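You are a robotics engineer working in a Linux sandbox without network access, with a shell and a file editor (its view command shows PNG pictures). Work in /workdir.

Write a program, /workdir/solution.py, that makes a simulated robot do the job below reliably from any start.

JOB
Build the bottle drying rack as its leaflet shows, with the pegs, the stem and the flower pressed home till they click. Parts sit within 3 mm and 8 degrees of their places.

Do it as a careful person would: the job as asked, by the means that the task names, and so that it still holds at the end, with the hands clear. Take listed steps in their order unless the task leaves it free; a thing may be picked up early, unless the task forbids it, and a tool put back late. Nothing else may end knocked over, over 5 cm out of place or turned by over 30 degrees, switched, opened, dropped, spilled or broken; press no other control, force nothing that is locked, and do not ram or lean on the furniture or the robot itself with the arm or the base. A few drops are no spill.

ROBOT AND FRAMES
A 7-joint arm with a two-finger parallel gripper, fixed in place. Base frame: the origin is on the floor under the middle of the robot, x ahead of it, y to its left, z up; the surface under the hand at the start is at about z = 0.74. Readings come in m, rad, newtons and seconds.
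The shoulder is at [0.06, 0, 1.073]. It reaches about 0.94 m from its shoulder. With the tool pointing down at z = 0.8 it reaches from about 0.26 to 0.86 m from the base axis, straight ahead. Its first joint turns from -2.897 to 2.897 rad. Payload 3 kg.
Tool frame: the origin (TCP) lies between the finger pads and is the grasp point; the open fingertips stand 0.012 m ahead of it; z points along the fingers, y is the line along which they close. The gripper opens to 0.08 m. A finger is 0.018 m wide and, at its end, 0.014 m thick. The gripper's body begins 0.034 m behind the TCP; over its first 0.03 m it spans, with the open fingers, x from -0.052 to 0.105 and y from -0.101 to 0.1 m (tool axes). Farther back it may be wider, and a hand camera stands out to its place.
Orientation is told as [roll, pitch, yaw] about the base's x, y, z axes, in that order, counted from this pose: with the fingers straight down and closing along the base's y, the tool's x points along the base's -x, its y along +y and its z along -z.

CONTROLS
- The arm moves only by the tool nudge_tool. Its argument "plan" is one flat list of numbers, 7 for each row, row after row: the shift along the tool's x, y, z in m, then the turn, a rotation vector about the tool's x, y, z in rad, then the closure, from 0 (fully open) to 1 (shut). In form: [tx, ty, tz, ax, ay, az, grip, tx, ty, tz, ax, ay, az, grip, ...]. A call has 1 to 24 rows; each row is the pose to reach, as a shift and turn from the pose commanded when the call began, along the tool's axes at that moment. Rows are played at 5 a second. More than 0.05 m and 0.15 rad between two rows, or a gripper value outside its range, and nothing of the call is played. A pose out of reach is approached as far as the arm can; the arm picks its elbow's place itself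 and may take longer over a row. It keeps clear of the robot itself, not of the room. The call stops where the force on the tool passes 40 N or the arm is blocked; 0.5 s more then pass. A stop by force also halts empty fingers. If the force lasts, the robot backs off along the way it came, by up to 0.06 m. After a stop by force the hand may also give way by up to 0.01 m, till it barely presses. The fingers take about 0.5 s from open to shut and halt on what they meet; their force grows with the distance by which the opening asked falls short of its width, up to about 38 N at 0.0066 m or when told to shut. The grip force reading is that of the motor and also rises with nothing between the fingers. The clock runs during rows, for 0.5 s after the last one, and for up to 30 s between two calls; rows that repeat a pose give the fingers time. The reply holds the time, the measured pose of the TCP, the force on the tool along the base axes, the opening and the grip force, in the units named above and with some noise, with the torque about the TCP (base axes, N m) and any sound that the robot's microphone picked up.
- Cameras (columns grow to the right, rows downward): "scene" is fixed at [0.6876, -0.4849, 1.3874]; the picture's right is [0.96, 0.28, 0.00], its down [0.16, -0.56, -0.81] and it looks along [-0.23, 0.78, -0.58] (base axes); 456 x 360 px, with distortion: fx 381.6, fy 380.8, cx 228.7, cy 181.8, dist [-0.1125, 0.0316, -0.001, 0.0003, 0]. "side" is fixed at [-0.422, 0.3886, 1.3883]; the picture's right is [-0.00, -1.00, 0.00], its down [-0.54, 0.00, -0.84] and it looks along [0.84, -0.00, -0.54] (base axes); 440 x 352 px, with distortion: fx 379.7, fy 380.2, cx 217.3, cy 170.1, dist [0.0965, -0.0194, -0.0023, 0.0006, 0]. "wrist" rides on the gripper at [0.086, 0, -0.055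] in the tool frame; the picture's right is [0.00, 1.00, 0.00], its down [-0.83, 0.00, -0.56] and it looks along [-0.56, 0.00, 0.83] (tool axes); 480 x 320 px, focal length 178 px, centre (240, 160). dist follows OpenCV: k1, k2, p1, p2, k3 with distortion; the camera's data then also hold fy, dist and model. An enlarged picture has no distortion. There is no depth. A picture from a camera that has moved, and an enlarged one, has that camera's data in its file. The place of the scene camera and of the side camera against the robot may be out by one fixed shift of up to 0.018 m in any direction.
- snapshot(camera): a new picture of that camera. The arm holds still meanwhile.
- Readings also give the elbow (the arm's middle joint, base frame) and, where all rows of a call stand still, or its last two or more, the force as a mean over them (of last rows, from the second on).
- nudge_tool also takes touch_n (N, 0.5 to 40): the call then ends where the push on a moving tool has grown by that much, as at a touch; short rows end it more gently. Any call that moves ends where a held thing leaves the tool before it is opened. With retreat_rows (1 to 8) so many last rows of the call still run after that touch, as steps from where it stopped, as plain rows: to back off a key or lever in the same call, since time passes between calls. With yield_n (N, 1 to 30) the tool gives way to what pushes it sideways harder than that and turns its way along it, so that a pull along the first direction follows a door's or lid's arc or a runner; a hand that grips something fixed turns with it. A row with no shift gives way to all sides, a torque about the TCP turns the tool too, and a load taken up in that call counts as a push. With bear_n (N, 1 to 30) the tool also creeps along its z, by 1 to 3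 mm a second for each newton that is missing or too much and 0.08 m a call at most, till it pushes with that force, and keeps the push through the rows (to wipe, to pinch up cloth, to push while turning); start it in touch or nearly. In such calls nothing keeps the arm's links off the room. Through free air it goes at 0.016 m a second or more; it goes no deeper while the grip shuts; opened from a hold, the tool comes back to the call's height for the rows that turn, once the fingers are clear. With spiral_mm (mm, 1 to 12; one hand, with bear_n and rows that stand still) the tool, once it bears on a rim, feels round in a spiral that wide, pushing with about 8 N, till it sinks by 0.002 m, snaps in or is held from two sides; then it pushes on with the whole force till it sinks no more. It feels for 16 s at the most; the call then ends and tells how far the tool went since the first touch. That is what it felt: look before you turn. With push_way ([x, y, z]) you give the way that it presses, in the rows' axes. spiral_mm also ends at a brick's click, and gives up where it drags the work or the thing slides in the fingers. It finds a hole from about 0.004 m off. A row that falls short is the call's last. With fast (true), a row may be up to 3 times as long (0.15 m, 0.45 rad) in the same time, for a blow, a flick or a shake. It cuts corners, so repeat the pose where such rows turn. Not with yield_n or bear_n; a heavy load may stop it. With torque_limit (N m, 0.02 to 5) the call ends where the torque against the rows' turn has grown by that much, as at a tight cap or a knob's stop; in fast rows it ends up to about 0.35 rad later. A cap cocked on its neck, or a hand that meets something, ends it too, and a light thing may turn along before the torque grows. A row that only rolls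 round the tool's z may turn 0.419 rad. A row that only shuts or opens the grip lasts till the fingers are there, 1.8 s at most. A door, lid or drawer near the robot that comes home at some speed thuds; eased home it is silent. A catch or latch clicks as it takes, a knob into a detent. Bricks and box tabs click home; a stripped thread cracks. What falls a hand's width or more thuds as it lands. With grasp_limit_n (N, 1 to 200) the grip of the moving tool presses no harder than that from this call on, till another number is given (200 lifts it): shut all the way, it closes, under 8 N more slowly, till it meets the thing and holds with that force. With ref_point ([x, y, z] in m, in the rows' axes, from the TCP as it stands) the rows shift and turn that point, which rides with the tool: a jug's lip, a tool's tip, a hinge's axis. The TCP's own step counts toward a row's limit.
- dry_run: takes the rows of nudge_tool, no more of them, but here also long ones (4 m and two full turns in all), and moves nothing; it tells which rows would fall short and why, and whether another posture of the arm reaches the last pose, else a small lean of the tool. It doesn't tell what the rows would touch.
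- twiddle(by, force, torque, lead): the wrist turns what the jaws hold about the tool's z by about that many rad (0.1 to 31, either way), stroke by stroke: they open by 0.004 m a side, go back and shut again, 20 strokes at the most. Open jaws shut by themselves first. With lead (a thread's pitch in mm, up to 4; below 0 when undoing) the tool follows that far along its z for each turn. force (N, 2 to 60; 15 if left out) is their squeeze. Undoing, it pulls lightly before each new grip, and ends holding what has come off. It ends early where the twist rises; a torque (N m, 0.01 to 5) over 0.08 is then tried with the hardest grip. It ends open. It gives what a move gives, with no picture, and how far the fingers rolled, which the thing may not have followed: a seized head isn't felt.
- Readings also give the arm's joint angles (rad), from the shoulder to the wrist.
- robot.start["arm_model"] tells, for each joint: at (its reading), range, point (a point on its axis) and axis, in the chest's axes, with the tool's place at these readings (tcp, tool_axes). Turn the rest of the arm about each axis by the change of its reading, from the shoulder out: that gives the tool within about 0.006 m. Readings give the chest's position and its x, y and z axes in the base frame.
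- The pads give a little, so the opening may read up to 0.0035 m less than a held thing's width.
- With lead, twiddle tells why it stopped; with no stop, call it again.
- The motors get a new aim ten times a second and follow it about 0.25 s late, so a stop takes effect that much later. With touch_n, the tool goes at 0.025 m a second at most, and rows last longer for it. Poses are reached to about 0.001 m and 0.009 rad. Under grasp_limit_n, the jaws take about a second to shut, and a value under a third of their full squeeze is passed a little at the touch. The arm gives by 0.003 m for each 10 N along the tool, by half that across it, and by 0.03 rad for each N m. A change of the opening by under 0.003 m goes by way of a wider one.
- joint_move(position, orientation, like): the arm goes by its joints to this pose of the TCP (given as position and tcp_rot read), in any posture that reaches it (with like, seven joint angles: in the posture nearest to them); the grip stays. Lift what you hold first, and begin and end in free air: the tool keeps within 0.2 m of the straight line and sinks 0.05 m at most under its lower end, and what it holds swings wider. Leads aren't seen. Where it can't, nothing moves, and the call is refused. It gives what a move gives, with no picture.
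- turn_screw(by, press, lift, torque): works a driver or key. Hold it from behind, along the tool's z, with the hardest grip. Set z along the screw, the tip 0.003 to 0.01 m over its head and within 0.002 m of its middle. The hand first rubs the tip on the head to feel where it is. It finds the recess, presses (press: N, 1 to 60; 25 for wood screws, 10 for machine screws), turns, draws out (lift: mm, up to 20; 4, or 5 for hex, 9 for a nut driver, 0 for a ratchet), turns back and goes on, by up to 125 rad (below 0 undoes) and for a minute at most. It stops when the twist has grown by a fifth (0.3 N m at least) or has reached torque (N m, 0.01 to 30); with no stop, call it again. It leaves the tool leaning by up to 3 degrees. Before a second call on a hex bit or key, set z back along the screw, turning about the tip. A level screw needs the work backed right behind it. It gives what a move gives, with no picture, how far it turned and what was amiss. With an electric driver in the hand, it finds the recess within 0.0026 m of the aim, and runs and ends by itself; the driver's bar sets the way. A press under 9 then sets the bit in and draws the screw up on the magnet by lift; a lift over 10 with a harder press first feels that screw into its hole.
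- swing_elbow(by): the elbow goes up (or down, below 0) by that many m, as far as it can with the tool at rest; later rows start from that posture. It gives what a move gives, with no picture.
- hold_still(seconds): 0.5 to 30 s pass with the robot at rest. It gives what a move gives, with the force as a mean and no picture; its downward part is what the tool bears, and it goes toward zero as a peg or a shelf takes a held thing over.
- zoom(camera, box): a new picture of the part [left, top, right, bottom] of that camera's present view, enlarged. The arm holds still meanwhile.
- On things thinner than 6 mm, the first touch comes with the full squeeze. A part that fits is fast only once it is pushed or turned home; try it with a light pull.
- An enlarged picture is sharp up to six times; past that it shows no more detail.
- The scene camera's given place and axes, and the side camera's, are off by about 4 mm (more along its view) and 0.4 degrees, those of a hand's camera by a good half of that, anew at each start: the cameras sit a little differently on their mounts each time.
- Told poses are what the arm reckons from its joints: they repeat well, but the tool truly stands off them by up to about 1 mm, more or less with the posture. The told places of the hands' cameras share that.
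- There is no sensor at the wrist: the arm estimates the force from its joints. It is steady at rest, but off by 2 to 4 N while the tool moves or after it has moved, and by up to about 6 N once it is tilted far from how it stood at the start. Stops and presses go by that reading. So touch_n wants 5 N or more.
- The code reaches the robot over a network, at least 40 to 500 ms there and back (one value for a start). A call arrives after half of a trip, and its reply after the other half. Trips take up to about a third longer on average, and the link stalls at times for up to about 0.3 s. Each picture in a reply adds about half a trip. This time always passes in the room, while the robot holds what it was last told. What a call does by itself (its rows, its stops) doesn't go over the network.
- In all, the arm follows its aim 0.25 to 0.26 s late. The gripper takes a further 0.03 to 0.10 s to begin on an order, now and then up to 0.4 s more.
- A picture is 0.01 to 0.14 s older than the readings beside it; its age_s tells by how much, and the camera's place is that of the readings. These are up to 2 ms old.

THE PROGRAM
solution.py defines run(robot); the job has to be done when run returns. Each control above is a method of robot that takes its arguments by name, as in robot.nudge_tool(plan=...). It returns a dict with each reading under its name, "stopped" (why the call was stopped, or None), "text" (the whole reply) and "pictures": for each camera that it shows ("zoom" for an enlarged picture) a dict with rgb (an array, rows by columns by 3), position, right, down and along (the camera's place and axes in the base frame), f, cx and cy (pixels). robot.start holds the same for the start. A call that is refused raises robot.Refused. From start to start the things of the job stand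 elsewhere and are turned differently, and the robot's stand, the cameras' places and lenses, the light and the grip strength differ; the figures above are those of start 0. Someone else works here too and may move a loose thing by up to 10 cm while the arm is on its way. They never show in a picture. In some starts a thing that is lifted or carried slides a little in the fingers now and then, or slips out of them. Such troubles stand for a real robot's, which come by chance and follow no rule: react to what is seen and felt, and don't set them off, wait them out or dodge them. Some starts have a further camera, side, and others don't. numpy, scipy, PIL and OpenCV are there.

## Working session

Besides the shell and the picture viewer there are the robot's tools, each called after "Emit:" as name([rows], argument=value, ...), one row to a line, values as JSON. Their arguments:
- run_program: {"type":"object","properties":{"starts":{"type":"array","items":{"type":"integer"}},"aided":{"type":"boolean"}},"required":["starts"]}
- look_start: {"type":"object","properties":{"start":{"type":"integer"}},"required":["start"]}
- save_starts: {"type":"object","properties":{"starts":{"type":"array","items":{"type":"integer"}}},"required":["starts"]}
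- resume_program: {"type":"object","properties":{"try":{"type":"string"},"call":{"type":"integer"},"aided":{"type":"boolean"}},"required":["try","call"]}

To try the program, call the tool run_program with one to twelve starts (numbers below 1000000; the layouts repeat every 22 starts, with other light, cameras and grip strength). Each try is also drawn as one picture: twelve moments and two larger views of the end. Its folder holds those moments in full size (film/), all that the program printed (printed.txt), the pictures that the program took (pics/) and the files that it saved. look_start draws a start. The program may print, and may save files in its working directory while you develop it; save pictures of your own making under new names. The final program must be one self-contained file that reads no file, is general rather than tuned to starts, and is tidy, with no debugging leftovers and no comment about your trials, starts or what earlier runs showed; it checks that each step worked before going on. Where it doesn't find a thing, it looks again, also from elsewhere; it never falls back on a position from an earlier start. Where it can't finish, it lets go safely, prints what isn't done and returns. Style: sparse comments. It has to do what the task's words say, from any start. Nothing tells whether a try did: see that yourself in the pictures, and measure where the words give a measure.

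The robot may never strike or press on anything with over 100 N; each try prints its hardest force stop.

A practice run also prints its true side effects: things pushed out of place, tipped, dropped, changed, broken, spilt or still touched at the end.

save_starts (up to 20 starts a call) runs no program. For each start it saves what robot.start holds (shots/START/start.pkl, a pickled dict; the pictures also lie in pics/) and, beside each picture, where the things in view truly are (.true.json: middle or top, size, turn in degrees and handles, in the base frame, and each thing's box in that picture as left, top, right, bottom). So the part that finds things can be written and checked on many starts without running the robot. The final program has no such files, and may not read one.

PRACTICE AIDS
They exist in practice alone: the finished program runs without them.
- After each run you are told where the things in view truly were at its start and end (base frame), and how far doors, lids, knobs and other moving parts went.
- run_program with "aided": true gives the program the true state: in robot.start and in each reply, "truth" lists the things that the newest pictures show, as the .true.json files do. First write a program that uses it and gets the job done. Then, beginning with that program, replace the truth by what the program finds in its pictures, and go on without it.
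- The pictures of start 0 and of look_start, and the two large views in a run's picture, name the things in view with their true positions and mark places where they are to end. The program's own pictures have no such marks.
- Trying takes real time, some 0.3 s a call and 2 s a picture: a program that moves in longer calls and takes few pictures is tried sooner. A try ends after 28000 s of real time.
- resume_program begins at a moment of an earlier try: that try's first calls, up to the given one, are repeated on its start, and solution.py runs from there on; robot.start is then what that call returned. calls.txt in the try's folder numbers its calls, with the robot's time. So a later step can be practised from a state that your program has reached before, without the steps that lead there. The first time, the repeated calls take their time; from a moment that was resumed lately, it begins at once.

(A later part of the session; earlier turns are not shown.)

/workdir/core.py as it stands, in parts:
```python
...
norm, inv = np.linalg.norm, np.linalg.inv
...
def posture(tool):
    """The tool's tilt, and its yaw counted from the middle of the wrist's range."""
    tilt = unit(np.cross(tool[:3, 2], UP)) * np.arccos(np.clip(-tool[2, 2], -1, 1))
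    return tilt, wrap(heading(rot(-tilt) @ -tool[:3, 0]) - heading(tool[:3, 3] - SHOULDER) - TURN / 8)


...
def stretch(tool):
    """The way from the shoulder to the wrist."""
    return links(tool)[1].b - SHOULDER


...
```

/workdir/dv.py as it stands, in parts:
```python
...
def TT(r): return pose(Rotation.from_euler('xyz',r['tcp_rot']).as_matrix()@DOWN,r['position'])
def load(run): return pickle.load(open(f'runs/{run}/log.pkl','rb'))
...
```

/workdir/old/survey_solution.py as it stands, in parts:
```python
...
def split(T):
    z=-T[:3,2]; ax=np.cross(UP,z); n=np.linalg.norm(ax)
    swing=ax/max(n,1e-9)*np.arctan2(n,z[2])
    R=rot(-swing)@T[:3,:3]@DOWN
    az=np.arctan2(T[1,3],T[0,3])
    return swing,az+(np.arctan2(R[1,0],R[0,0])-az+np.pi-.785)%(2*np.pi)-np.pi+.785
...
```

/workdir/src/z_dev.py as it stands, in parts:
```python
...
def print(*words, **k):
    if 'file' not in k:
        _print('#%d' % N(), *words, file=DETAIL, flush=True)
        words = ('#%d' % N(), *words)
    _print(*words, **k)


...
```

Emit:
run_program(starts=[68,76,77,78,79,84,86,87], aided=true)

```text
start 68: the program ran to its end; ended at 261 s after 156 calls; force stops 0; side effects: dr cup is still touched; picture: runs/028_start68/film.png
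truly, at the start (base frame, m): drying rack base middle [0.193, -0.504, 0.756], turned -42.0 degrees; plate hoop middle [0.446, -0.088, 0.782], turned -135.0 degrees; plate hoop middle [0.414, -0.12, 0.782], turned -135.0 degrees; plate hoop middle [0.383, -0.152, 0.782], turned -135.0 degrees; plate hoop middle [0.351, -0.184, 0.782], turned -135.0 degrees; plate hoop middle [0.319, -0.216, 0.782], turned -135.0 degrees; wide branch ring middle [0.553, -0.181, 0.761], turned 33.0 degrees; narrow branch ring middle [0.598, -0.28, 0.761], turned 166.0 degrees; spacer sleeve middle [0.559, -0.058, 0.76], turned 18.0 degrees; spoon pot middle [0.002, -0.851, 0.784], turned 48.0 degrees; short bottle peg middle [-0.021, -0.554, 0.788], turned -137.0 degrees; short bottle peg middle [-0.139, -0.662, 0.788], turned -137.0 degrees; short bottle peg middle [-0.012, -0.681, 0.788], turned -137.0 degrees; tall bottle peg middle [-0.08, -0.608, 0.811], turned -137.0 degrees; tall bottle peg middle [0.047, -0.627, 0.811], turned -137.0 degrees; tall bottle peg middle [-0.071, -0.736, 0.811], turned -137.0 degrees
truly, at the end (base frame, m): drying rack base middle [0.193, -0.504, 0.756], turned -42.0 degrees; plate hoop middle [0.06, -0.448, 0.797], turned 139.0 degrees; plate hoop middle [0.083, -0.469, 0.797], turned 139.0 degrees; plate hoop middle [0.105, -0.489, 0.797], turned 139.0 degrees; plate hoop middle [0.127, -0.509, 0.797], turned 139.0 degrees; plate hoop middle [0.149, -0.529, 0.797], turned 139.0 degrees; wide branch ring middle [0.553, -0.181, 0.761], turned 33.0 degrees; narrow branch ring middle [0.598, -0.28, 0.761], turned 166.0 degrees; spacer sleeve middle [0.559, -0.058, 0.76], turned 18.0 degrees; spoon pot middle [0.002, -0.838, 1.038], turned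 49.0 degrees; short bottle peg middle [-0.021, -0.554, 0.788], turned -137.0 degrees; short bottle peg middle [-0.139, -0.662, 0.788], turned -137.0 degrees; short bottle peg middle [-0.012, -0.681, 0.788], turned -137.0 degrees; tall bottle peg middle [-0.08, -0.608, 0.811], turned -137.0 degrees; tall bottle peg middle [0.047, -0.627, 0.811], turned -137.0 degrees; tall bottle peg middle [-0.071, -0.736, 0.811], turned -137.0 degrees
#148 pot: the place is out of reach
#149 pot: the place is out of reach
#150 pot: the place is out of reach
#151 pot: the place is out of reach
#152 pot: the place is out of reach
#153 pot: the place is out of reach
#154 pot: the place is out of reach
#155 pot: the place is out of reach
#156 ENOUGH the place is out of reach
#156 calls 157 real 487 s sim 260.9 {'nudge_tool': 363, 'snapshot': 27, 'zoom': 27}

start 76: the program ran to its end; ended at 493 s after 196 calls; force stops 0; side effects: none; picture: runs/028_start76/film.png
truly, at the start (base frame, m): drying rack base middle [0.532, -0.052, 0.756], turned -3.0 degrees; plate hoop middle [0.428, 0.403, 0.782], turned -90.0 degrees; plate hoop middle [0.428, 0.358, 0.782], turned -90.0 degrees; plate hoop middle [0.428, 0.313, 0.782], turned -90.0 degrees; plate hoop middle [0.428, 0.268, 0.782], turned -90.0 degrees; plate hoop middle [0.428, 0.223, 0.782], turned -90.0 degrees; wide branch ring middle [0.415, 0.502, 0.757], turned -41.0 degrees; narrow branch ring middle [0.722, 0.266, 0.757], turned -47.0 degrees; spacer sleeve middle [0.629, 0.214, 0.764], turned -165.0 degrees; spoon pot middle [0.649, -0.427, 0.784], turned 166.0 degrees; short bottle peg middle [0.424, -0.259, 0.788], turned -89.0 degrees; short bottle peg middle [0.427, -0.419, 0.788],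 turned -89.0 degrees; short bottle peg middle [0.525, -0.337, 0.788], turned -89.0 degrees; tall bottle peg middle [0.425, -0.339, 0.811], turned -89.0 degrees; tall bottle peg middle [0.524, -0.257, 0.811], turned -89.0 degrees; tall bottle peg middle [0.527, -0.417, 0.811], turned -89.0 degrees
truly, at the end (base frame, m): drying rack base middle [0.532, -0.052, 0.756], turned -3.0 degrees; plate hoop middle [0.395, -0.094, 0.797], turned -2.0 degrees; plate hoop middle [0.425, -0.095, 0.797], turned 179.0 degrees; plate hoop middle [0.454, -0.097, 0.797], turned -1.0 degrees; plate hoop middle [0.484, -0.098, 0.797], turned -2.0 degrees; plate hoop middle [0.515, -0.099, 0.797], turned 179.0 degrees; wide branch ring middle [0.415, 0.502, 0.757], turned -41.0 degrees; narrow branch ring middle [0.722, 0.266, 0.757], turned -47.0 degrees; spacer sleeve middle [0.629, 0.214, 0.764], turned -165.0 degrees; spoon pot middle [0.629, -0.346, 0.784], turned 168.0 degrees; short bottle peg middle [0.424, -0.259, 0.788], turned -89.0 degrees; short bottle peg middle [0.427, -0.419, 0.788], turned -89.0 degrees; short bottle peg middle [0.525, -0.337, 0.788], turned -89.0 degrees; tall bottle peg middle [0.425, -0.339, 0.811], turned -89.0 degrees; tall bottle peg middle [0.524, -0.257, 0.811], turned -89.0 degrees; tall bottle peg middle [0.527, -0.417, 0.811], turned -89.0 degrees
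#153 pot: the pot is not where it was
#182 pot: the place is out of reach
#184 pot: the place is out of reach
#186 pot: the place is out of reach
#188 pot: the place is out of reach
#190 pot: the place is out of reach
#192 pot: the place is out of reach
#194 pot: the place is out of reach
#196 ENOUGH the place is out of reach
#196 calls 197 real 723 s sim 492.5 {'nudge_tool': 525, 'snapshot': 53, 'zoom': 48}

start 77: the program ran to its end; ended at 673 s after 378 calls; force stops 0; side effects: none; picture: runs/028_start77/film.png
truly, at the start (base frame, m): drying rack base middle [0.473, -0.013, 0.756], turned 30.0 degrees; plate hoop middle [0.378, 0.403, 0.782], turned -90.0 degrees; plate hoop middle [0.378, 0.358, 0.782], turned -90.0 degrees; plate hoop middle [0.378, 0.313, 0.782], turned -90.0 degrees; plate hoop middle [0.378, 0.268, 0.782], turned -90.0 degrees; plate hoop middle [0.378, 0.223, 0.782], turned -90.0 degrees; wide branch ring middle [0.529, 0.495, 0.757], turned 142.0 degrees; narrow branch ring middle [0.349, 0.494, 0.757], turned 126.0 degrees; spacer sleeve middle [0.705, 0.264, 0.76], turned -80.0 degrees; spoon pot middle [0.602, -0.353, 0.784], turned 32.0 degrees; short bottle peg middle [0.365, -0.264, 0.788], turned -91.0 degrees; short bottle peg middle [0.361, -0.424, 0.788], turned -91.0 degrees; short bottle peg middle [0.463, -0.347, 0.788], turned -91.0 degrees; tall bottle peg middle [0.363, -0.344, 0.811], turned -91.0 degrees; tall bottle peg middle [0.465, -0.267, 0.811], turned -91.0 degrees; tall bottle peg middle [0.461, -0.427, 0.811], turned -91.0 degrees
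truly, at the end (base frame, m): drying rack base middle [0.473, -0.013, 0.756], turned 30.0 degrees; plate hoop middle [0.38, -0.121, 0.797], turned -149.0 degrees; plate hoop middle [0.406, -0.106, 0.797], turned -150.0 degrees; plate hoop middle [0.432, -0.091, 0.797], turned -150.0 degrees; plate hoop middle [0.458, -0.076, 0.797], turned -150.0 degrees; plate hoop middle [0.484, -0.061, 0.797], turned -149.0 degrees; wide branch ring middle [0.357, -0.019, 0.862], turned -150.0 degrees; narrow branch ring middle [0.356, -0.019, 0.928], turned -149.0 degrees; spacer sleeve middle [0.356, -0.019, 0.891], turned 122.0 degrees; spoon pot middle [0.432, 0.027, 0.799], turned -138.0 degrees; short bottle peg middle [0.563, -0.037, 0.803], turned -41.0 degrees; short bottle peg middle [0.498, 0.076, 0.803], turned -102.0 degrees; short bottle peg middle [0.53, 0.02, 0.803], turned -162.0 degrees; tall bottle peg middle [0.586, 0.052, 0.826], turned -71.0 degrees; tall bottle peg middle [0.619, -0.005, 0.826], turned -81.0 degrees; tall bottle peg middle [0.554, 0.108, 0.826], turned -41.0 degrees
#378 built
#378 calls 379 real 1219 s sim 672.7 {'nudge_tool': 1027, 'snapshot': 47, 'zoom': 56, 'joint_move': 15}

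start 78: the program ran to its end; ended at 733 s after 397 calls; force stops 0; side effects: none; picture: runs/028_start78/film.png
truly, at the start (base frame, m): drying rack base middle [0.563, -0.11, 0.756], turned -90.0 degrees; plate hoop middle [0.41, 0.31, 0.782], turned -88.0 degrees; plate hoop middle [0.412, 0.265, 0.782], turned -88.0 degrees; plate hoop middle [0.413, 0.22, 0.782], turned -88.0 degrees; plate hoop middle [0.415, 0.175, 0.782], turned -88.0 degrees; plate hoop middle [0.416, 0.13, 0.782], turned -88.0 degrees; wide branch ring middle [0.65, 0.307, 0.761], turned -21.0 degrees; narrow branch ring middle [0.384, -0.188, 0.757], turned 136.0 degrees; spacer sleeve middle [0.362, 0.396, 0.76], turned 129.0 degrees; spoon pot middle [0.59, -0.477, 0.784], turned 16.0 degrees; short bottle peg middle [0.418, -0.355, 0.788], turned -90.0 degrees; short bottle peg middle [0.418, -0.515, 0.788], turned -90.0 degrees; short bottle peg middle [0.518, -0.435, 0.788], turned -90.0 degrees; tall bottle peg middle [0.418, -0.435, 0.811], turned -90.0 degrees; tall bottle peg middle [0.518, -0.355, 0.811], turned -90.0 degrees; tall bottle peg middle [0.518, -0.515, 0.811], turned -90.0 degrees
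truly, at the end (base frame, m): drying rack base middle [0.563, -0.11, 0.756], turned -90.0 degrees; plate hoop middle [0.516, 0.026, 0.797], turned -90.0 degrees; plate hoop middle [0.516, -0.003, 0.797], turned 90.0 degrees; plate hoop middle [0.516, -0.034, 0.797], turned -89.0 degrees; plate hoop middle [0.516, -0.064, 0.797], turned 91.0 degrees; plate hoop middle [0.515, -0.096, 0.797], turned -90.0 degrees; wide branch ring middle [0.616, -0.004, 0.862], turned -90.0 degrees; narrow branch ring middle [0.616, -0.005, 0.928], turned 180.0 degrees; spacer sleeve middle [0.616, -0.005, 0.891], turned 49.0 degrees; spoon pot middle [0.618, -0.095, 0.799], turned -54.0 degrees; short bottle peg middle [0.499, -0.174, 0.803], turned 11.0 degrees; short bottle peg middle [0.628, -0.175, 0.803], turned 100.0 degrees; short bottle peg middle [0.563, -0.175, 0.803], turned -130.0 degrees; tall bottle peg middle [0.563, -0.24, 0.826], turned -109.0 degrees; tall bottle peg middle [0.628, -0.24, 0.826], turned -69.0 degrees; tall bottle peg middle [0.498, -0.239, 0.826], turned -49.0 degrees
#397 built
#397 calls 398 real 1331 s sim 733.1 {'nudge_tool': 1106, 'snapshot': 53, 'zoom': 71, 'joint_move': 5}

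start 79: the program ran to its end; ended at 688 s after 376 calls; force stops 0; side effects: none; picture: runs/028_start79/film.png
truly, at the start (base frame, m): drying rack base middle [0.414, 0.258, 0.756], turned 53.0 degrees; plate hoop middle [0.053, 0.482, 0.782], turned -45.0 degrees; plate hoop middle [0.085, 0.45, 0.782], turned -45.0 degrees; plate hoop middle [0.117, 0.418, 0.782], turned -45.0 degrees; plate hoop middle [0.148, 0.386, 0.782], turned -45.0 degrees; plate hoop middle [0.18, 0.354, 0.782], turned -45.0 degrees; wide branch ring middle [0.049, 0.597, 0.757], turned 114.0 degrees; narrow branch ring middle [0.188, 0.559, 0.761], turned -38.0 degrees; spacer sleeve middle [0.221, 0.282, 0.76], turned -31.0 degrees; spoon pot middle [0.787, 0.282, 0.78], turned 121.0 degrees; short bottle peg middle [0.511, 0.009, 0.788], turned -45.0 degrees; short bottle peg middle [0.624, -0.104, 0.788], turned -45.0 degrees; short bottle peg middle [0.639, 0.023, 0.788], turned -45.0 degrees; tall bottle peg middle [0.568, -0.047, 0.811], turned -45.0 degrees; tall bottle peg middle [0.582, 0.08, 0.811], turned -45.0 degrees; tall bottle peg middle [0.695, -0.033, 0.811], turned -45.0 degrees
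truly, at the end (base frame, m): drying rack base middle [0.414, 0.258, 0.756], turned 53.0 degrees; plate hoop middle [0.37, 0.122, 0.797], turned -126.0 degrees; plate hoop middle [0.389, 0.146, 0.797], turned 53.0 degrees; plate hoop middle [0.407, 0.17, 0.797], turned -127.0 degrees; plate hoop middle [0.425, 0.193, 0.797], turned 54.0 degrees; plate hoop middle [0.444, 0.218, 0.797], turned -126.0 degrees; wide branch ring middle [0.309, 0.207, 0.862], turned 143.0 degrees; narrow branch ring middle [0.309, 0.206, 0.928], turned -37.0 degrees; spacer sleeve middle [0.309, 0.206, 0.891], turned 142.0 degrees; spoon pot middle [0.361, 0.28, 0.799], turned 12.0 degrees; short bottle peg middle [0.505, 0.271, 0.805], turned -4.0 degrees; short bottle peg middle [0.401, 0.349, 0.803], turned 154.0 degrees; short bottle peg middle [0.453, 0.31, 0.803], turned -135.0 degrees; tall bottle peg middle [0.493, 0.362, 0.826], turned -45.0 degrees; tall bottle peg middle [0.545, 0.322, 0.826], turned -44.0 degrees; tall bottle peg middle [0.441, 0.401, 0.826], turned -15.0 degrees
#376 built
#376 calls 377 real 1191 s sim 687.6 {'nudge_tool': 992, 'snapshot': 51, 'zoom': 62}

start 84: the program ran to its end; ended at 713 s after 372 calls; force stops 0; side effects: none; picture: runs/028_start84/film.png
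truly, at the start (base frame, m): drying rack base middle [0.58, -0.149, 0.756], turned -88.0 degrees; plate hoop middle [0.478, 0.253, 0.782], turned -90.0 degrees; plate hoop middle [0.478, 0.208, 0.782], turned -90.0 degrees; plate hoop middle [0.478, 0.163, 0.782], turned -90.0 degrees; plate hoop middle [0.478, 0.118, 0.782], turned -90.0 degrees; plate hoop middle [0.478, 0.073, 0.782], turned -90.0 degrees; wide branch ring middle [0.803, 0.222, 0.757], turned -153.0 degrees; narrow branch ring middle [0.802, 0.103, 0.757], turned 117.0 degrees; spacer sleeve middle [0.554, 0.086, 0.764], turned -133.0 degrees; spoon pot middle [0.768, -0.5, 0.78], turned -103.0 degrees; short bottle peg middle [0.465, -0.419, 0.788], turned -89.0 degrees; short bottle peg middle [0.467, -0.579, 0.788], turned -89.0 degrees; short bottle peg middle [0.566, -0.498, 0.788], turned -89.0 degrees; tall bottle peg middle [0.466, -0.499, 0.811], turned -89.0 degrees; tall bottle peg middle [0.565, -0.418, 0.811], turned -89.0 degrees; tall bottle peg middle [0.567, -0.578, 0.811], turned -89.0 degrees
truly, at the end (base frame, m): drying rack base middle [0.58, -0.149, 0.756], turned -88.0 degrees; plate hoop middle [0.528, -0.015, 0.797], turned -88.0 degrees; plate hoop middle [0.529, -0.045, 0.797], turned -88.0 degrees; plate hoop middle [0.53, -0.075, 0.797], turned -87.0 degrees; plate hoop middle [0.531, -0.105, 0.797], turned -87.0 degrees; plate hoop middle [0.532, -0.135, 0.797], turned -87.0 degrees; wide branch ring middle [0.629, -0.042, 0.862], turned -90.0 degrees; narrow branch ring middle [0.629, -0.042, 0.928], turned -179.0 degrees; spacer sleeve middle [0.63, -0.042, 0.891], turned -78.0 degrees; spoon pot middle [0.635, -0.132, 0.799], turned 102.0 degrees;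 short bottle peg middle [0.517, -0.215, 0.803], turned 18.0 degrees; short bottle peg middle [0.647, -0.212, 0.803], turned 106.0 degrees; short bottle peg middle [0.582, -0.214, 0.803], turned -133.0 degrees; tall bottle peg middle [0.584, -0.279, 0.826], turned -63.0 degrees; tall bottle peg middle [0.519, -0.28, 0.826], turned -107.0 degrees; tall bottle peg middle [0.649, -0.277, 0.826], turned 136.0 degrees
#372 built
#372 calls 373 real 1271 s sim 712.1 {'nudge_tool': 1054, 'snapshot': 57, 'zoom': 71}

start 86: the program ran to its end; ended at 665 s after 370 calls; force stops 0; side effects: none; picture: runs/028_start86/film.png
truly, at the start (base frame, m): drying rack base middle [0.508, -0.168, 0.756], turned -91.0 degrees; plate hoop middle [0.378, 0.253, 0.782], turned -90.0 degrees; plate hoop middle [0.378, 0.208, 0.782], turned -90.0 degrees; plate hoop middle [0.378, 0.163, 0.782], turned -90.0 degrees; plate hoop middle [0.378, 0.118, 0.782], turned -90.0 degrees; plate hoop middle [0.378, 0.073, 0.782], turned -90.0 degrees; wide branch ring middle [0.486, 0.151, 0.761], turned 28.0 degrees; narrow branch ring middle [0.506, 0.363, 0.757], turned 42.0 degrees; spacer sleeve middle [0.742, 0.189, 0.76], turned -48.0 degrees; spoon pot middle [0.598, -0.518, 0.784], turned -80.0 degrees; short bottle peg middle [0.368, -0.412, 0.788], turned -90.0 degrees; short bottle peg middle [0.368, -0.572, 0.788], turned -90.0 degrees; short bottle peg middle [0.468, -0.492, 0.788], turned -90.0 degrees; tall bottle peg middle [0.368, -0.492, 0.811], turned -90.0 degrees; tall bottle peg middle [0.468, -0.412, 0.811], turned -90.0 degrees; tall bottle peg middle [0.468, -0.572, 0.811], turned -90.0 degrees
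truly, at the end (base frame, m): drying rack base middle [0.509, -0.168, 0.756], turned -91.0 degrees; plate hoop middle [0.463, -0.032, 0.797], turned -90.0 degrees; plate hoop middle [0.461, -0.153, 0.797], turned -90.0 degrees; plate hoop middle [0.462, -0.062, 0.797], turned -90.0 degrees; plate hoop middle [0.462, -0.093, 0.797], turned -90.0 degrees; plate hoop middle [0.461, -0.122, 0.797], turned -90.0 degrees; wide branch ring middle [0.562, -0.064, 0.862], turned -2.0 degrees; narrow branch ring middle [0.562, -0.064, 0.928], turned -91.0 degrees; spacer sleeve middle [0.563, -0.064, 0.891], turned -1.0 degrees; spoon pot middle [0.564, -0.154, 0.799], turned 128.0 degrees; short bottle peg middle [0.442, -0.233, 0.803], turned 9.0 degrees; short bottle peg middle [0.573, -0.234, 0.803], turned 97.0 degrees; short bottle peg middle [0.508, -0.233, 0.803], turned -133.0 degrees; tall bottle peg middle [0.442, -0.297, 0.826], turned -43.0 degrees; tall bottle peg middle [0.507, -0.298, 0.826], turned -83.0 degrees; tall bottle peg middle [0.572, -0.299, 0.826], turned -33.0 degrees
#370 built
#370 calls 371 real 1148 s sim 664.9 {'nudge_tool': 947, 'snapshot': 54, 'zoom': 65}

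start 87: the program ran to its end; ended at 733 s after 369 calls; force stops 0; side effects: none; picture: runs/028_start87/film.png
truly, at the start (base frame, m): drying rack base middle [0.354, 0.353, 0.756], turned -43.0 degrees; plate hoop middle [-0.018, 0.552, 0.782], turned -45.0 degrees; plate hoop middle [0.014, 0.52, 0.782], turned -45.0 degrees; plate hoop middle [0.046, 0.489, 0.782], turned -45.0 degrees; plate hoop middle [0.078, 0.457, 0.782], turned -45.0 degrees; plate hoop middle [0.11, 0.425, 0.782], turned -45.0 degrees; wide branch ring middle [0.279, 0.69, 0.757], turned 113.0 degrees; narrow branch ring middle [0.162, 0.318, 0.757], turned 42.0 degrees; spacer sleeve middle [0.011, 0.686, 0.76], turned 3.0 degrees; spoon pot middle [0.701, 0.09, 0.784], turned 51.0 degrees; short bottle peg middle [0.447, 0.075, 0.788], turned -45.0 degrees; short bottle peg middle [0.559, -0.039, 0.788], turned -45.0 degrees; short bottle peg middle [0.574, 0.088, 0.788], turned -45.0 degrees; tall bottle peg middle [0.503, 0.018, 0.811], turned -45.0 degrees; tall bottle peg middle [0.518, 0.146, 0.811], turned -45.0 degrees; tall bottle peg middle [0.63, 0.031, 0.811], turned -45.0 degrees
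truly, at the end (base frame, m): drying rack base middle [0.354, 0.353, 0.756], turned -43.0 degrees; plate hoop middle [0.223, 0.411, 0.797], turned -42.0 degrees; plate hoop middle [0.245, 0.391, 0.797], turned 138.0 degrees; plate hoop middle [0.266, 0.369, 0.797], turned -42.0 degrees; plate hoop middle [0.288, 0.35, 0.797], turned 137.0 degrees; plate hoop middle [0.31, 0.328, 0.797], turned -42.0 degrees; wide branch ring middle [0.313, 0.462, 0.862], turned 136.0 degrees; narrow branch ring middle [0.313, 0.462, 0.928], turned 47.0 degrees; spacer sleeve middle [0.313, 0.463, 0.891], turned -66.0 degrees; spoon pot middle [0.381, 0.404, 0.799], turned -7.0 degrees; short bottle peg middle [0.357, 0.261, 0.803], turned 57.0 degrees; short bottle peg middle [0.445, 0.356, 0.803], turned 146.0 degrees; short bottle peg middle [0.401, 0.308, 0.803], turned -85.0 degrees; tall bottle peg middle [0.449, 0.264, 0.826], turned -44.0 degrees; tall bottle peg middle [0.404, 0.216, 0.826], turned -43.0 degrees; tall bottle peg middle [0.493, 0.311, 0.826], turned 16.0 degrees
#369 built
#369 calls 370 real 1249 s sim 732.1 {'nudge_tool': 1029, 'snapshot': 65, 'zoom': 72}
```

```bash
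cd /workdir; grep -v "fit[0-9]" runs/028_start68/detail.txt | tail -22 | cut -c1-250; grep -v "fit[0-9]" runs/028_start76/detail.txt | tail -32 | cut -c1-250; python3 - <<'E'
from t_chg import *
for run,ns in (('028_start68',range(144,152)),('028_start76',range(178,186))):
    L=load(run)
    for n in ns:
        nm,k,r=L[n]
        print(run,n,nm,len(k.get('plan',[]))//7,r.get('position'),r.get('tcp_rot'),r.get('joint angles'),r['text'][:200] if 'reach' in r['text'] else '', 'position' in r and (norm(stretch(TT(r))).round(3),stretch(TT(r))))
E
```

```text
#138    inspected hoop 0.84 [ 0.3  0.1 -0.8  0.  -0.9  0.8]
#138 STATE pick pot
#138 pot at [ 0.0002 -0.8527  0.7399] lean 1 wrist -0.51 tilt 0.32 stretch 0.711 room [0.0964 0.0075] grasp [0.    0.    0.075] 0.18 later 0.01 5.6s
#147 STATE install pot
#148 pot: the place is out of reach
#148 STATE regroup pot
#149 pot: the place is out of reach
#149 STATE regroup pot
#150 pot: the place is out of reach
#150 STATE regroup pot
#151 pot: the place is out of reach
#151 STATE regroup pot
#152 pot: the place is out of reach
#152 STATE regroup pot
#153 pot: the place is out of reach
#153 STATE regroup pot
#154 pot: the place is out of reach
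#154 STATE regroup pot
#155 pot: the place is out of reach
#155 STATE regroup pot
#156 ENOUGH the place is out of reach
#156 calls 157 real 487 s sim 260.9 {'nudge_tool': 363, 'snapshot': 27, 'zoom': 27}
#124    inspected hoop 0.74 [-0.2 -0.1 -1.1  1.   0.4  0.9]
#126    inspected hoop 0.77 [-0.1 -0.1 -0.5  1.3  0.6  0.6]
#126 STATE pick hoop
#126 hoop at [0.4295 0.407  0.744 ] lean 4 wrist 1.52 tilt 0.07 stretch 0.450 room [0.0419 0.0803] grasp [0.    0.    0.073] 0.00 later 0.59 0.3s
#135 STATE install hoop
#143    entered -0.0012 of 0.0132 False [0.7, -1.2, 0.3]
#147    inspected hoop 0.73 [ 0.  -0.3 -1.1  1.8  0.4  0.6]
#149    inspected hoop 0.71 [ 0.2 -0.  -1.2  1.4  0.3  0.8]
#149 STATE pick pot
#149 pot at [ 0.6485 -0.4257  0.7447] lean 1 wrist -1.82 tilt 0.14 stretch 0.630 room [0.0509 0.0121] grasp [0.    0.    0.066] 0.03 later 0.02 3.5s
#153 pot: the pot is not where it was
#153 STATE regroup pot
#174    kept? pot 0.05 [-0.1 -0.  -0.1  0.1 -0.2  0. ]
#181    examined pot [ 0.6287 -0.3439  0.7848] 0.71 (array([ 0.6294, -0.3442,  0.8223]), 180)
#181 STATE pick pot
#181 pot at [ 0.6294 -0.3442  0.8223] lean 180 wrist 2.24 tilt 0.45 stretch 0.675 room [0.0164 0.0266] grasp [0.    0.    0.005] 1.65 later 5.53 3.7s
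#182 pot: the place is out of reach
#182 STATE regroup pot
#184 pot: the place is out of reach
#184 STATE regroup pot
#186 pot: the place is out of reach
#186 STATE regroup pot
#188 pot: the place is out of reach
#188 STATE regroup pot
#190 pot: the place is out of reach
#190 STATE regroup pot
#192 pot: the place is out of reach
#192 STATE regroup pot
#194 pot: the place is out of reach
#194 STATE regroup pot
#196 ENOUGH the place is out of reach
#196 calls 197 real 723 s sim 492.5 {'nudge_tool': 525, 'snapshot': 53, 'zoom': 48}
028_start68 144 nudge_tool 1 [-0.0009, -0.8433, 0.8509] [-0.004, -0.299, -1.37] [-1.689, 1.161, 0.068, 0.881, 0.03, 0.815, -0.318]  (np.float64(0.704), array([-0.0622, -0.6996, -0.0491]))
028_start68 145 nudge_tool 9 [0.001, -0.8534, 0.8185] [-0.004, -0.299, -1.37] [-1.677, 1.335, 0.063, 0.641, 0.03, 0.88, -0.314]  (np.float64(0.717), array([-0.0603, -0.7097, -0.0815]))
028_start68 146 nudge_tool 1 [0.0011, -0.8534, 0.8184] [-0.004, -0.299, -1.37] [-1.676, 1.335, 0.063, 0.642, 0.028, 0.878, -0.314]  (np.float64(0.717), array([-0.0602, -0.7097, -0.0816]))
028_start68 147 nudge_tool 4 [0.0012, -0.8531, 0.8485] [-0.004, -0.299, -1.37] [-1.677, 1.253, 0.061, 0.714, 0.031, 0.888, -0.312]  (np.float64(0.714), array([-0.0604, -0.7093, -0.0515]))
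028_start68 148 nudge_tool 24 [0.0006, -0.8513, 1.0134] [-0.004, -0.299, -1.37] [-1.674, 1.178, 0.066, 0.428, 0.019, 1.248, -0.29] t: 253.8
position: [0.0006, -0.8513, 1.0134]
tcp_rot: [-0.004, -0.299, -1.37]
ft_force: [1.0, 0.5, -0.4]
wrist_torque: [-0.08, -0.1, -0.01]
grip_width: 0.0522
grip_force: 33.1
joint angles: [-1.674, 1 (np.float64(0.719), array([-0.0624, -0.7074,  0.1133]))
028_start68 149 nudge_tool 3 [0.0006, -0.8491, 1.0247] [-0.004, -0.299, -1.37] [-1.674, 1.171, 0.065, 0.414, 0.021, 1.271, -0.29] t: 254.6
position: [0.0006, -0.8491, 1.0247]
tcp_rot: [-0.004, -0.299, -1.37]
ft_force: [-0.4, 0.4, -0.1]
wrist_torque: [-0.09, -0.13, 0.1]
grip_width: 0.0522
grip_force: 33.8
joint angles: [-1.674, 1 (np.float64(0.719), array([-0.0625, -0.7052,  0.1246]))
028_start68 150 nudge_tool 3 [0.0012, -0.8477, 1.0347] [-0.004, -0.299, -1.37] [-1.674, 1.145, 0.065, 0.436, 0.021, 1.272, -0.288] t: 255.5
position: [0.0012, -0.8477, 1.0347]
tcp_rot: [-0.004, -0.299, -1.37]
ft_force: [0.8, 0.4, -1.3]
wrist_torque: [-0.03, -0.07, 0.09]
grip_width: 0.0522
grip_force: 32.8
joint angles: [-1.674, 1 (np.float64(0.719), array([-0.062 , -0.7038,  0.1345]))
028_start68 151 nudge_tool 9 [0.0011, -0.8477, 1.0347] [-0.004, -0.3, -1.37] [-1.677, 1.112, 0.072, 0.496, 0.016, 1.246, -0.286] t: 256.7
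position: [0.0011, -0.8477, 1.0347]
tcp_rot: [-0.004, -0.3, -1.37]
ft_force: [0.9, 0.7, -0.7]
wrist_torque: [-0.03, -0.12, 0.07]
grip_width: 0.0522
grip_force: 32.9
joint angles: [-1.677, 1.1 (np.float64(0.719), array([-0.0622, -0.7036,  0.1344]))
028_start76 178 nudge_tool 14 [0.5264, -0.2884, 1.0805] [0.004, 0.199, -0.501] [-0.478, 0.113, -0.077, 1.866, 0.002, 1.361, -0.054]  (np.float64(0.552), array([ 0.4286, -0.2633,  0.2278]))
028_start76 179 zoom 0 None None None  False
028_start76 180 nudge_tool 14 [0.5263, -0.4002, 1.0802] [-0.002, 0.197, 0.503] [-0.641, 0.241, -0.017, 1.719, -0.185, 1.264, -1.098]  (np.float64(0.583), array([ 0.4358, -0.3222,  0.2159]))
028_start76 181 zoom 0 None None None  False
028_start76 182 nudge_tool 24 [0.6344, -0.3543, 1.079] [0.054, -0.426, 2.382] [-0.649, 0.956, 0.257, 0.541, -0.155, 2.084, -2.894] t: 474.4
position: [0.6344, -0.3543, 1.079]
tcp_rot: [0.054, -0.426, 2.382]
ft_force: [3.6, -2.0, 1.5]
wrist_torque: [0.14, 0.27, 0.07]
grip_width: 0.0781
grip_force: 0.1
joint angles: [-0.649, 0.956, (np.float64(0.719), array([ 0.5752, -0.3641,  0.2307]))
028_start76 183 nudge_tool 1 [0.6344, -0.3543, 1.079] [0.054, -0.426, 2.381] [-0.648, 0.956, 0.257, 0.541, -0.155, 2.084, -2.894]  (np.float64(0.719), array([ 0.5751, -0.3642,  0.2307]))
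028_start76 184 nudge_tool 2 [0.6344, -0.3543, 1.0799] [0.054, -0.426, 2.381] [-0.648, 0.96, 0.257, 0.531, -0.155, 2.089, -2.894] t: 476.9
position: [0.6344, -0.3543, 1.0799]
tcp_rot: [0.054, -0.426, 2.381]
ft_force: [2.2, -0.6, 1.3]
wrist_torque: [-0.03, 0.11, 0.07]
grip_width: 0.0781
grip_force: 0.1
joint angles: [-0.648, 0.96 (np.float64(0.719), array([ 0.5751, -0.3642,  0.2316]))
028_start76 185 nudge_tool 1 [0.6344, -0.3543, 1.0799] [0.054, -0.426, 2.381] [-0.648, 0.96, 0.257, 0.531, -0.155, 2.089, -2.894]  (np.float64(0.719), array([ 0.5751, -0.3642,  0.2316]))
```

```bash
cd /workdir && python3 - <<'E'
from t_chg import *
L=load('028_start76'); m=L[0][2]['arm_model']; print(m if not isinstance(m,dict) else {k:(v if k!='joints' else [(j['at'],j['range']) for j in v]) for k,v in m.items()})
print(L[182][2]['text'][300:900])
import glob
Q=[]
for run in glob.glob('runs/02[68]*'):
    try: L=load(run[5:])
    except: continue
    Q+=[(posture(TT(r))[1],*r['joint angles'],norm(posture(TT(r))[0])) for n,k,r in L if 'joint angles' in r]
Q=np.array(Q); print(Q.min(0),Q.max(0))
for lo in np.arange(-2.8,2.8,.4):
    m=(Q[:,0]>lo)&(Q[:,0]<lo+.4)
    if m.any(): print('%.1f'%lo,m.sum(),'j7',Q[m,7].min().round(2),Q[m,7].max().round(2),'j5',Q[m,5].min().round(2),Q[m,5].max().round(2),'j3',Q[m,3].min().round(2),Q[m,3].max().round(2))
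E
```

```text
{'at': [0.67736, -0.34627, 0.01815, 2.38429, 0.00716, 1.10567, 0.69115], 'range': [[-2.86234, 2.86234], [-1.72788, 1.72788], [-2.86234, 2.86234], [0.10472, 3.03687], [-2.86234, 2.86234], [-0.57596, 3.12414], [-3.64774, 2.07694]], 'point': [[0.06, 0.0, 0.0], [0.06, 0.0, 0.0], [-0.0236, -0.0672, 0.2972], [0.036, -0.0174, 0.3252], [0.3283, 0.2253, 0.2259], [0.3283, 0.2253, 0.2259], [0.3959, 0.2813, 0.1187]], 'axis': [[0.0, 0.0, 1.0], [-0.6268, 0.7792, 0.0], [-0.2644, -0.2127, 0.9406], [-0.64, 0.7684, -0.0062], [0.6878, 0.5693, -0.4505], [-0.6375, 0.7704, 0.0002], [-0.0017, -0.0012, -1.0]], 'slides': [False, False, False, False, False, False, False], 'tcp': [0.3958, 0.2812, 0.0187], 'tool_axes': [[-1.0, -0.0002, 0.0017], [-0.0002, 1.0, -0.0012], [-0.0017, -0.0012, -1.0]]}
 as the arm can: row 24 (row 24: the arm is stretched; short by 0.007 m and 0.087 rad)
joints allow a turn about the tool's z of: [5.061, -0.698]
chest position: [0.0002, -0.0, 1.073]
chest axes: [[1.0, 0.0, 0.0], [0.0, 1.0, 0.0], [0.0, 0.0, 1.0]]
[-2.6038 -2.149  -1.187  -2.039   0.414  -1.62   -0.138  -3.227   0.    ] [2.6637 1.696  1.515  2.485  3.014  1.161  2.119  1.969  0.8094]
-2.8 20 j7 1.49 1.97 j5 -0.21 0.18 j3 -0.32 0.52
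-2.4 186 j7 0.92 1.85 j5 -0.72 0.75 j3 -0.68 2.48
-2.0 231 j7 0.56 1.76 j5 -1.0 0.38 j3 -0.83 1.09
-1.6 494 j7 -0.23 1.68 j5 -1.14 1.02 j3 -0.98 2.13
-1.2 956 j7 -0.57 0.76 j5 -0.55 1.16 j3 -0.82 2.35
-0.8 1056 j7 -0.97 0.54 j5 -0.65 0.66 j3 -1.5 0.94
-0.4 165 j7 -0.77 -0.05 j5 -0.62 0.23 j3 -0.95 0.96
-0.0 179 j7 -1.45 -0.33 j5 -0.7 0.52 j3 -1.66 0.98
0.4 191 j7 -1.82 -0.39 j5 -1.16 0.65 j3 -2.04 1.52
0.8 108 j7 -2.25 -1.01 j5 -1.17 0.52 j3 -1.0 0.81
1.2 67 j7 -2.52 -1.48 j5 -1.1 0.26 j3 -0.93 0.61
1.6 110 j7 -2.88 -1.68 j5 -1.62 0.48 j3 -2.03 0.63
2.0 107 j7 -3.19 -2.34 j5 -1.22 0.21 j3 -1.21 2.07
2.4 11 j7 -3.23 -2.5 j5 -1.23 -0.03 j3 0.16 1.28
```

```bash
cd /workdir && grep -n "examined pot" runs/02[3-8]*/detail.txt | cut -c1-170; python3 - <<'E'
from t_chg import *
import re,glob
ims=[]
for f in sorted(glob.glob('runs/02[3-8]*/detail.txt')):
    for l in open(f):
        m=re.match(r'#(\d+) +examined pot .*\] (0\.\d+) ',l)
        if m and float(m[2])>.55:
            L=load(f.split('/')[1]); n=int(m[1]); idx=[i for i in range(n+1) if L[i][0]=='zoom'][-3:]
            ims.append(np.hstack([cv2.resize(L[i][2]['pictures']['zoom']['rgb'][...,::-1],(480,320)) for i in idx]))
cv2.imwrite('v/a.png',np.vstack(ims[:5]))
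E
```

```text
runs/027_start55/detail.txt:591:#247    examined pot [ 0.4414 -0.2357  0.772 ] 0.59 (array([ 0.3954, -0.2496,  0.7695]), 90)
runs/027_start55/detail.txt:666:#255    examined pot [ 0.3956 -0.1446  0.789 ] 0.34 (array([ 0.4839, -0.2504,  0.721 ]), 33)
runs/027_start55/detail.txt:741:#263    examined pot [ 0.7258 -0.2096  0.794 ] 0.4 (array([ 0.7143, -0.0775,  0.8185]), 93)
runs/027_start55/detail.txt:816:#271    examined pot [0.9742 0.6997 0.789 ] 0.19 (array([0.908 , 0.6547, 0.7971]), 177)
runs/027_start55/detail.txt:891:#279    examined pot [ 0.3208 -0.0137  0.789 ] 0.25 (array([ 0.3324, -0.0073,  0.8248]), 170)
runs/027_start55/detail.txt:1179:#347    examined pot [0.5333 0.3352 0.776 ] 0.56 (array([0.5543, 0.3491, 0.7686]), 90)
runs/027_start55/detail.txt:1254:#355    examined pot [ 0.7056 -0.2301  0.748 ] 0.44 (array([ 0.7383, -0.2148,  0.7602]), 89)
runs/027_start55/detail.txt:1329:#363    examined pot [0.2695 0.3506 0.856 ] 0.26 (array([0.2084, 0.3859, 0.7938]), 171)
runs/027_start55/detail.txt:1396:#371    examined pot [ 0.3956 -0.1446  0.789 ] 0.26 (array([ 0.3939, -0.144 ,  0.7595]), 170)
runs/027_start55/detail.txt:1471:#379    examined pot [0.9764 0.7007 0.7908] 0.37 (array([0.9339, 0.7525, 0.82  ]), 138)
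runs/027_start57/detail.txt:407:#238    examined pot [0.5804 0.2368 0.772 ] 0.71 (array([0.5358, 0.2037, 0.7651]), 89)
runs/028_start76/detail.txt:142:#181    examined pot [ 0.6287 -0.3439  0.7848] 0.71 (array([ 0.6294, -0.3442,  0.8223]), 180)
```

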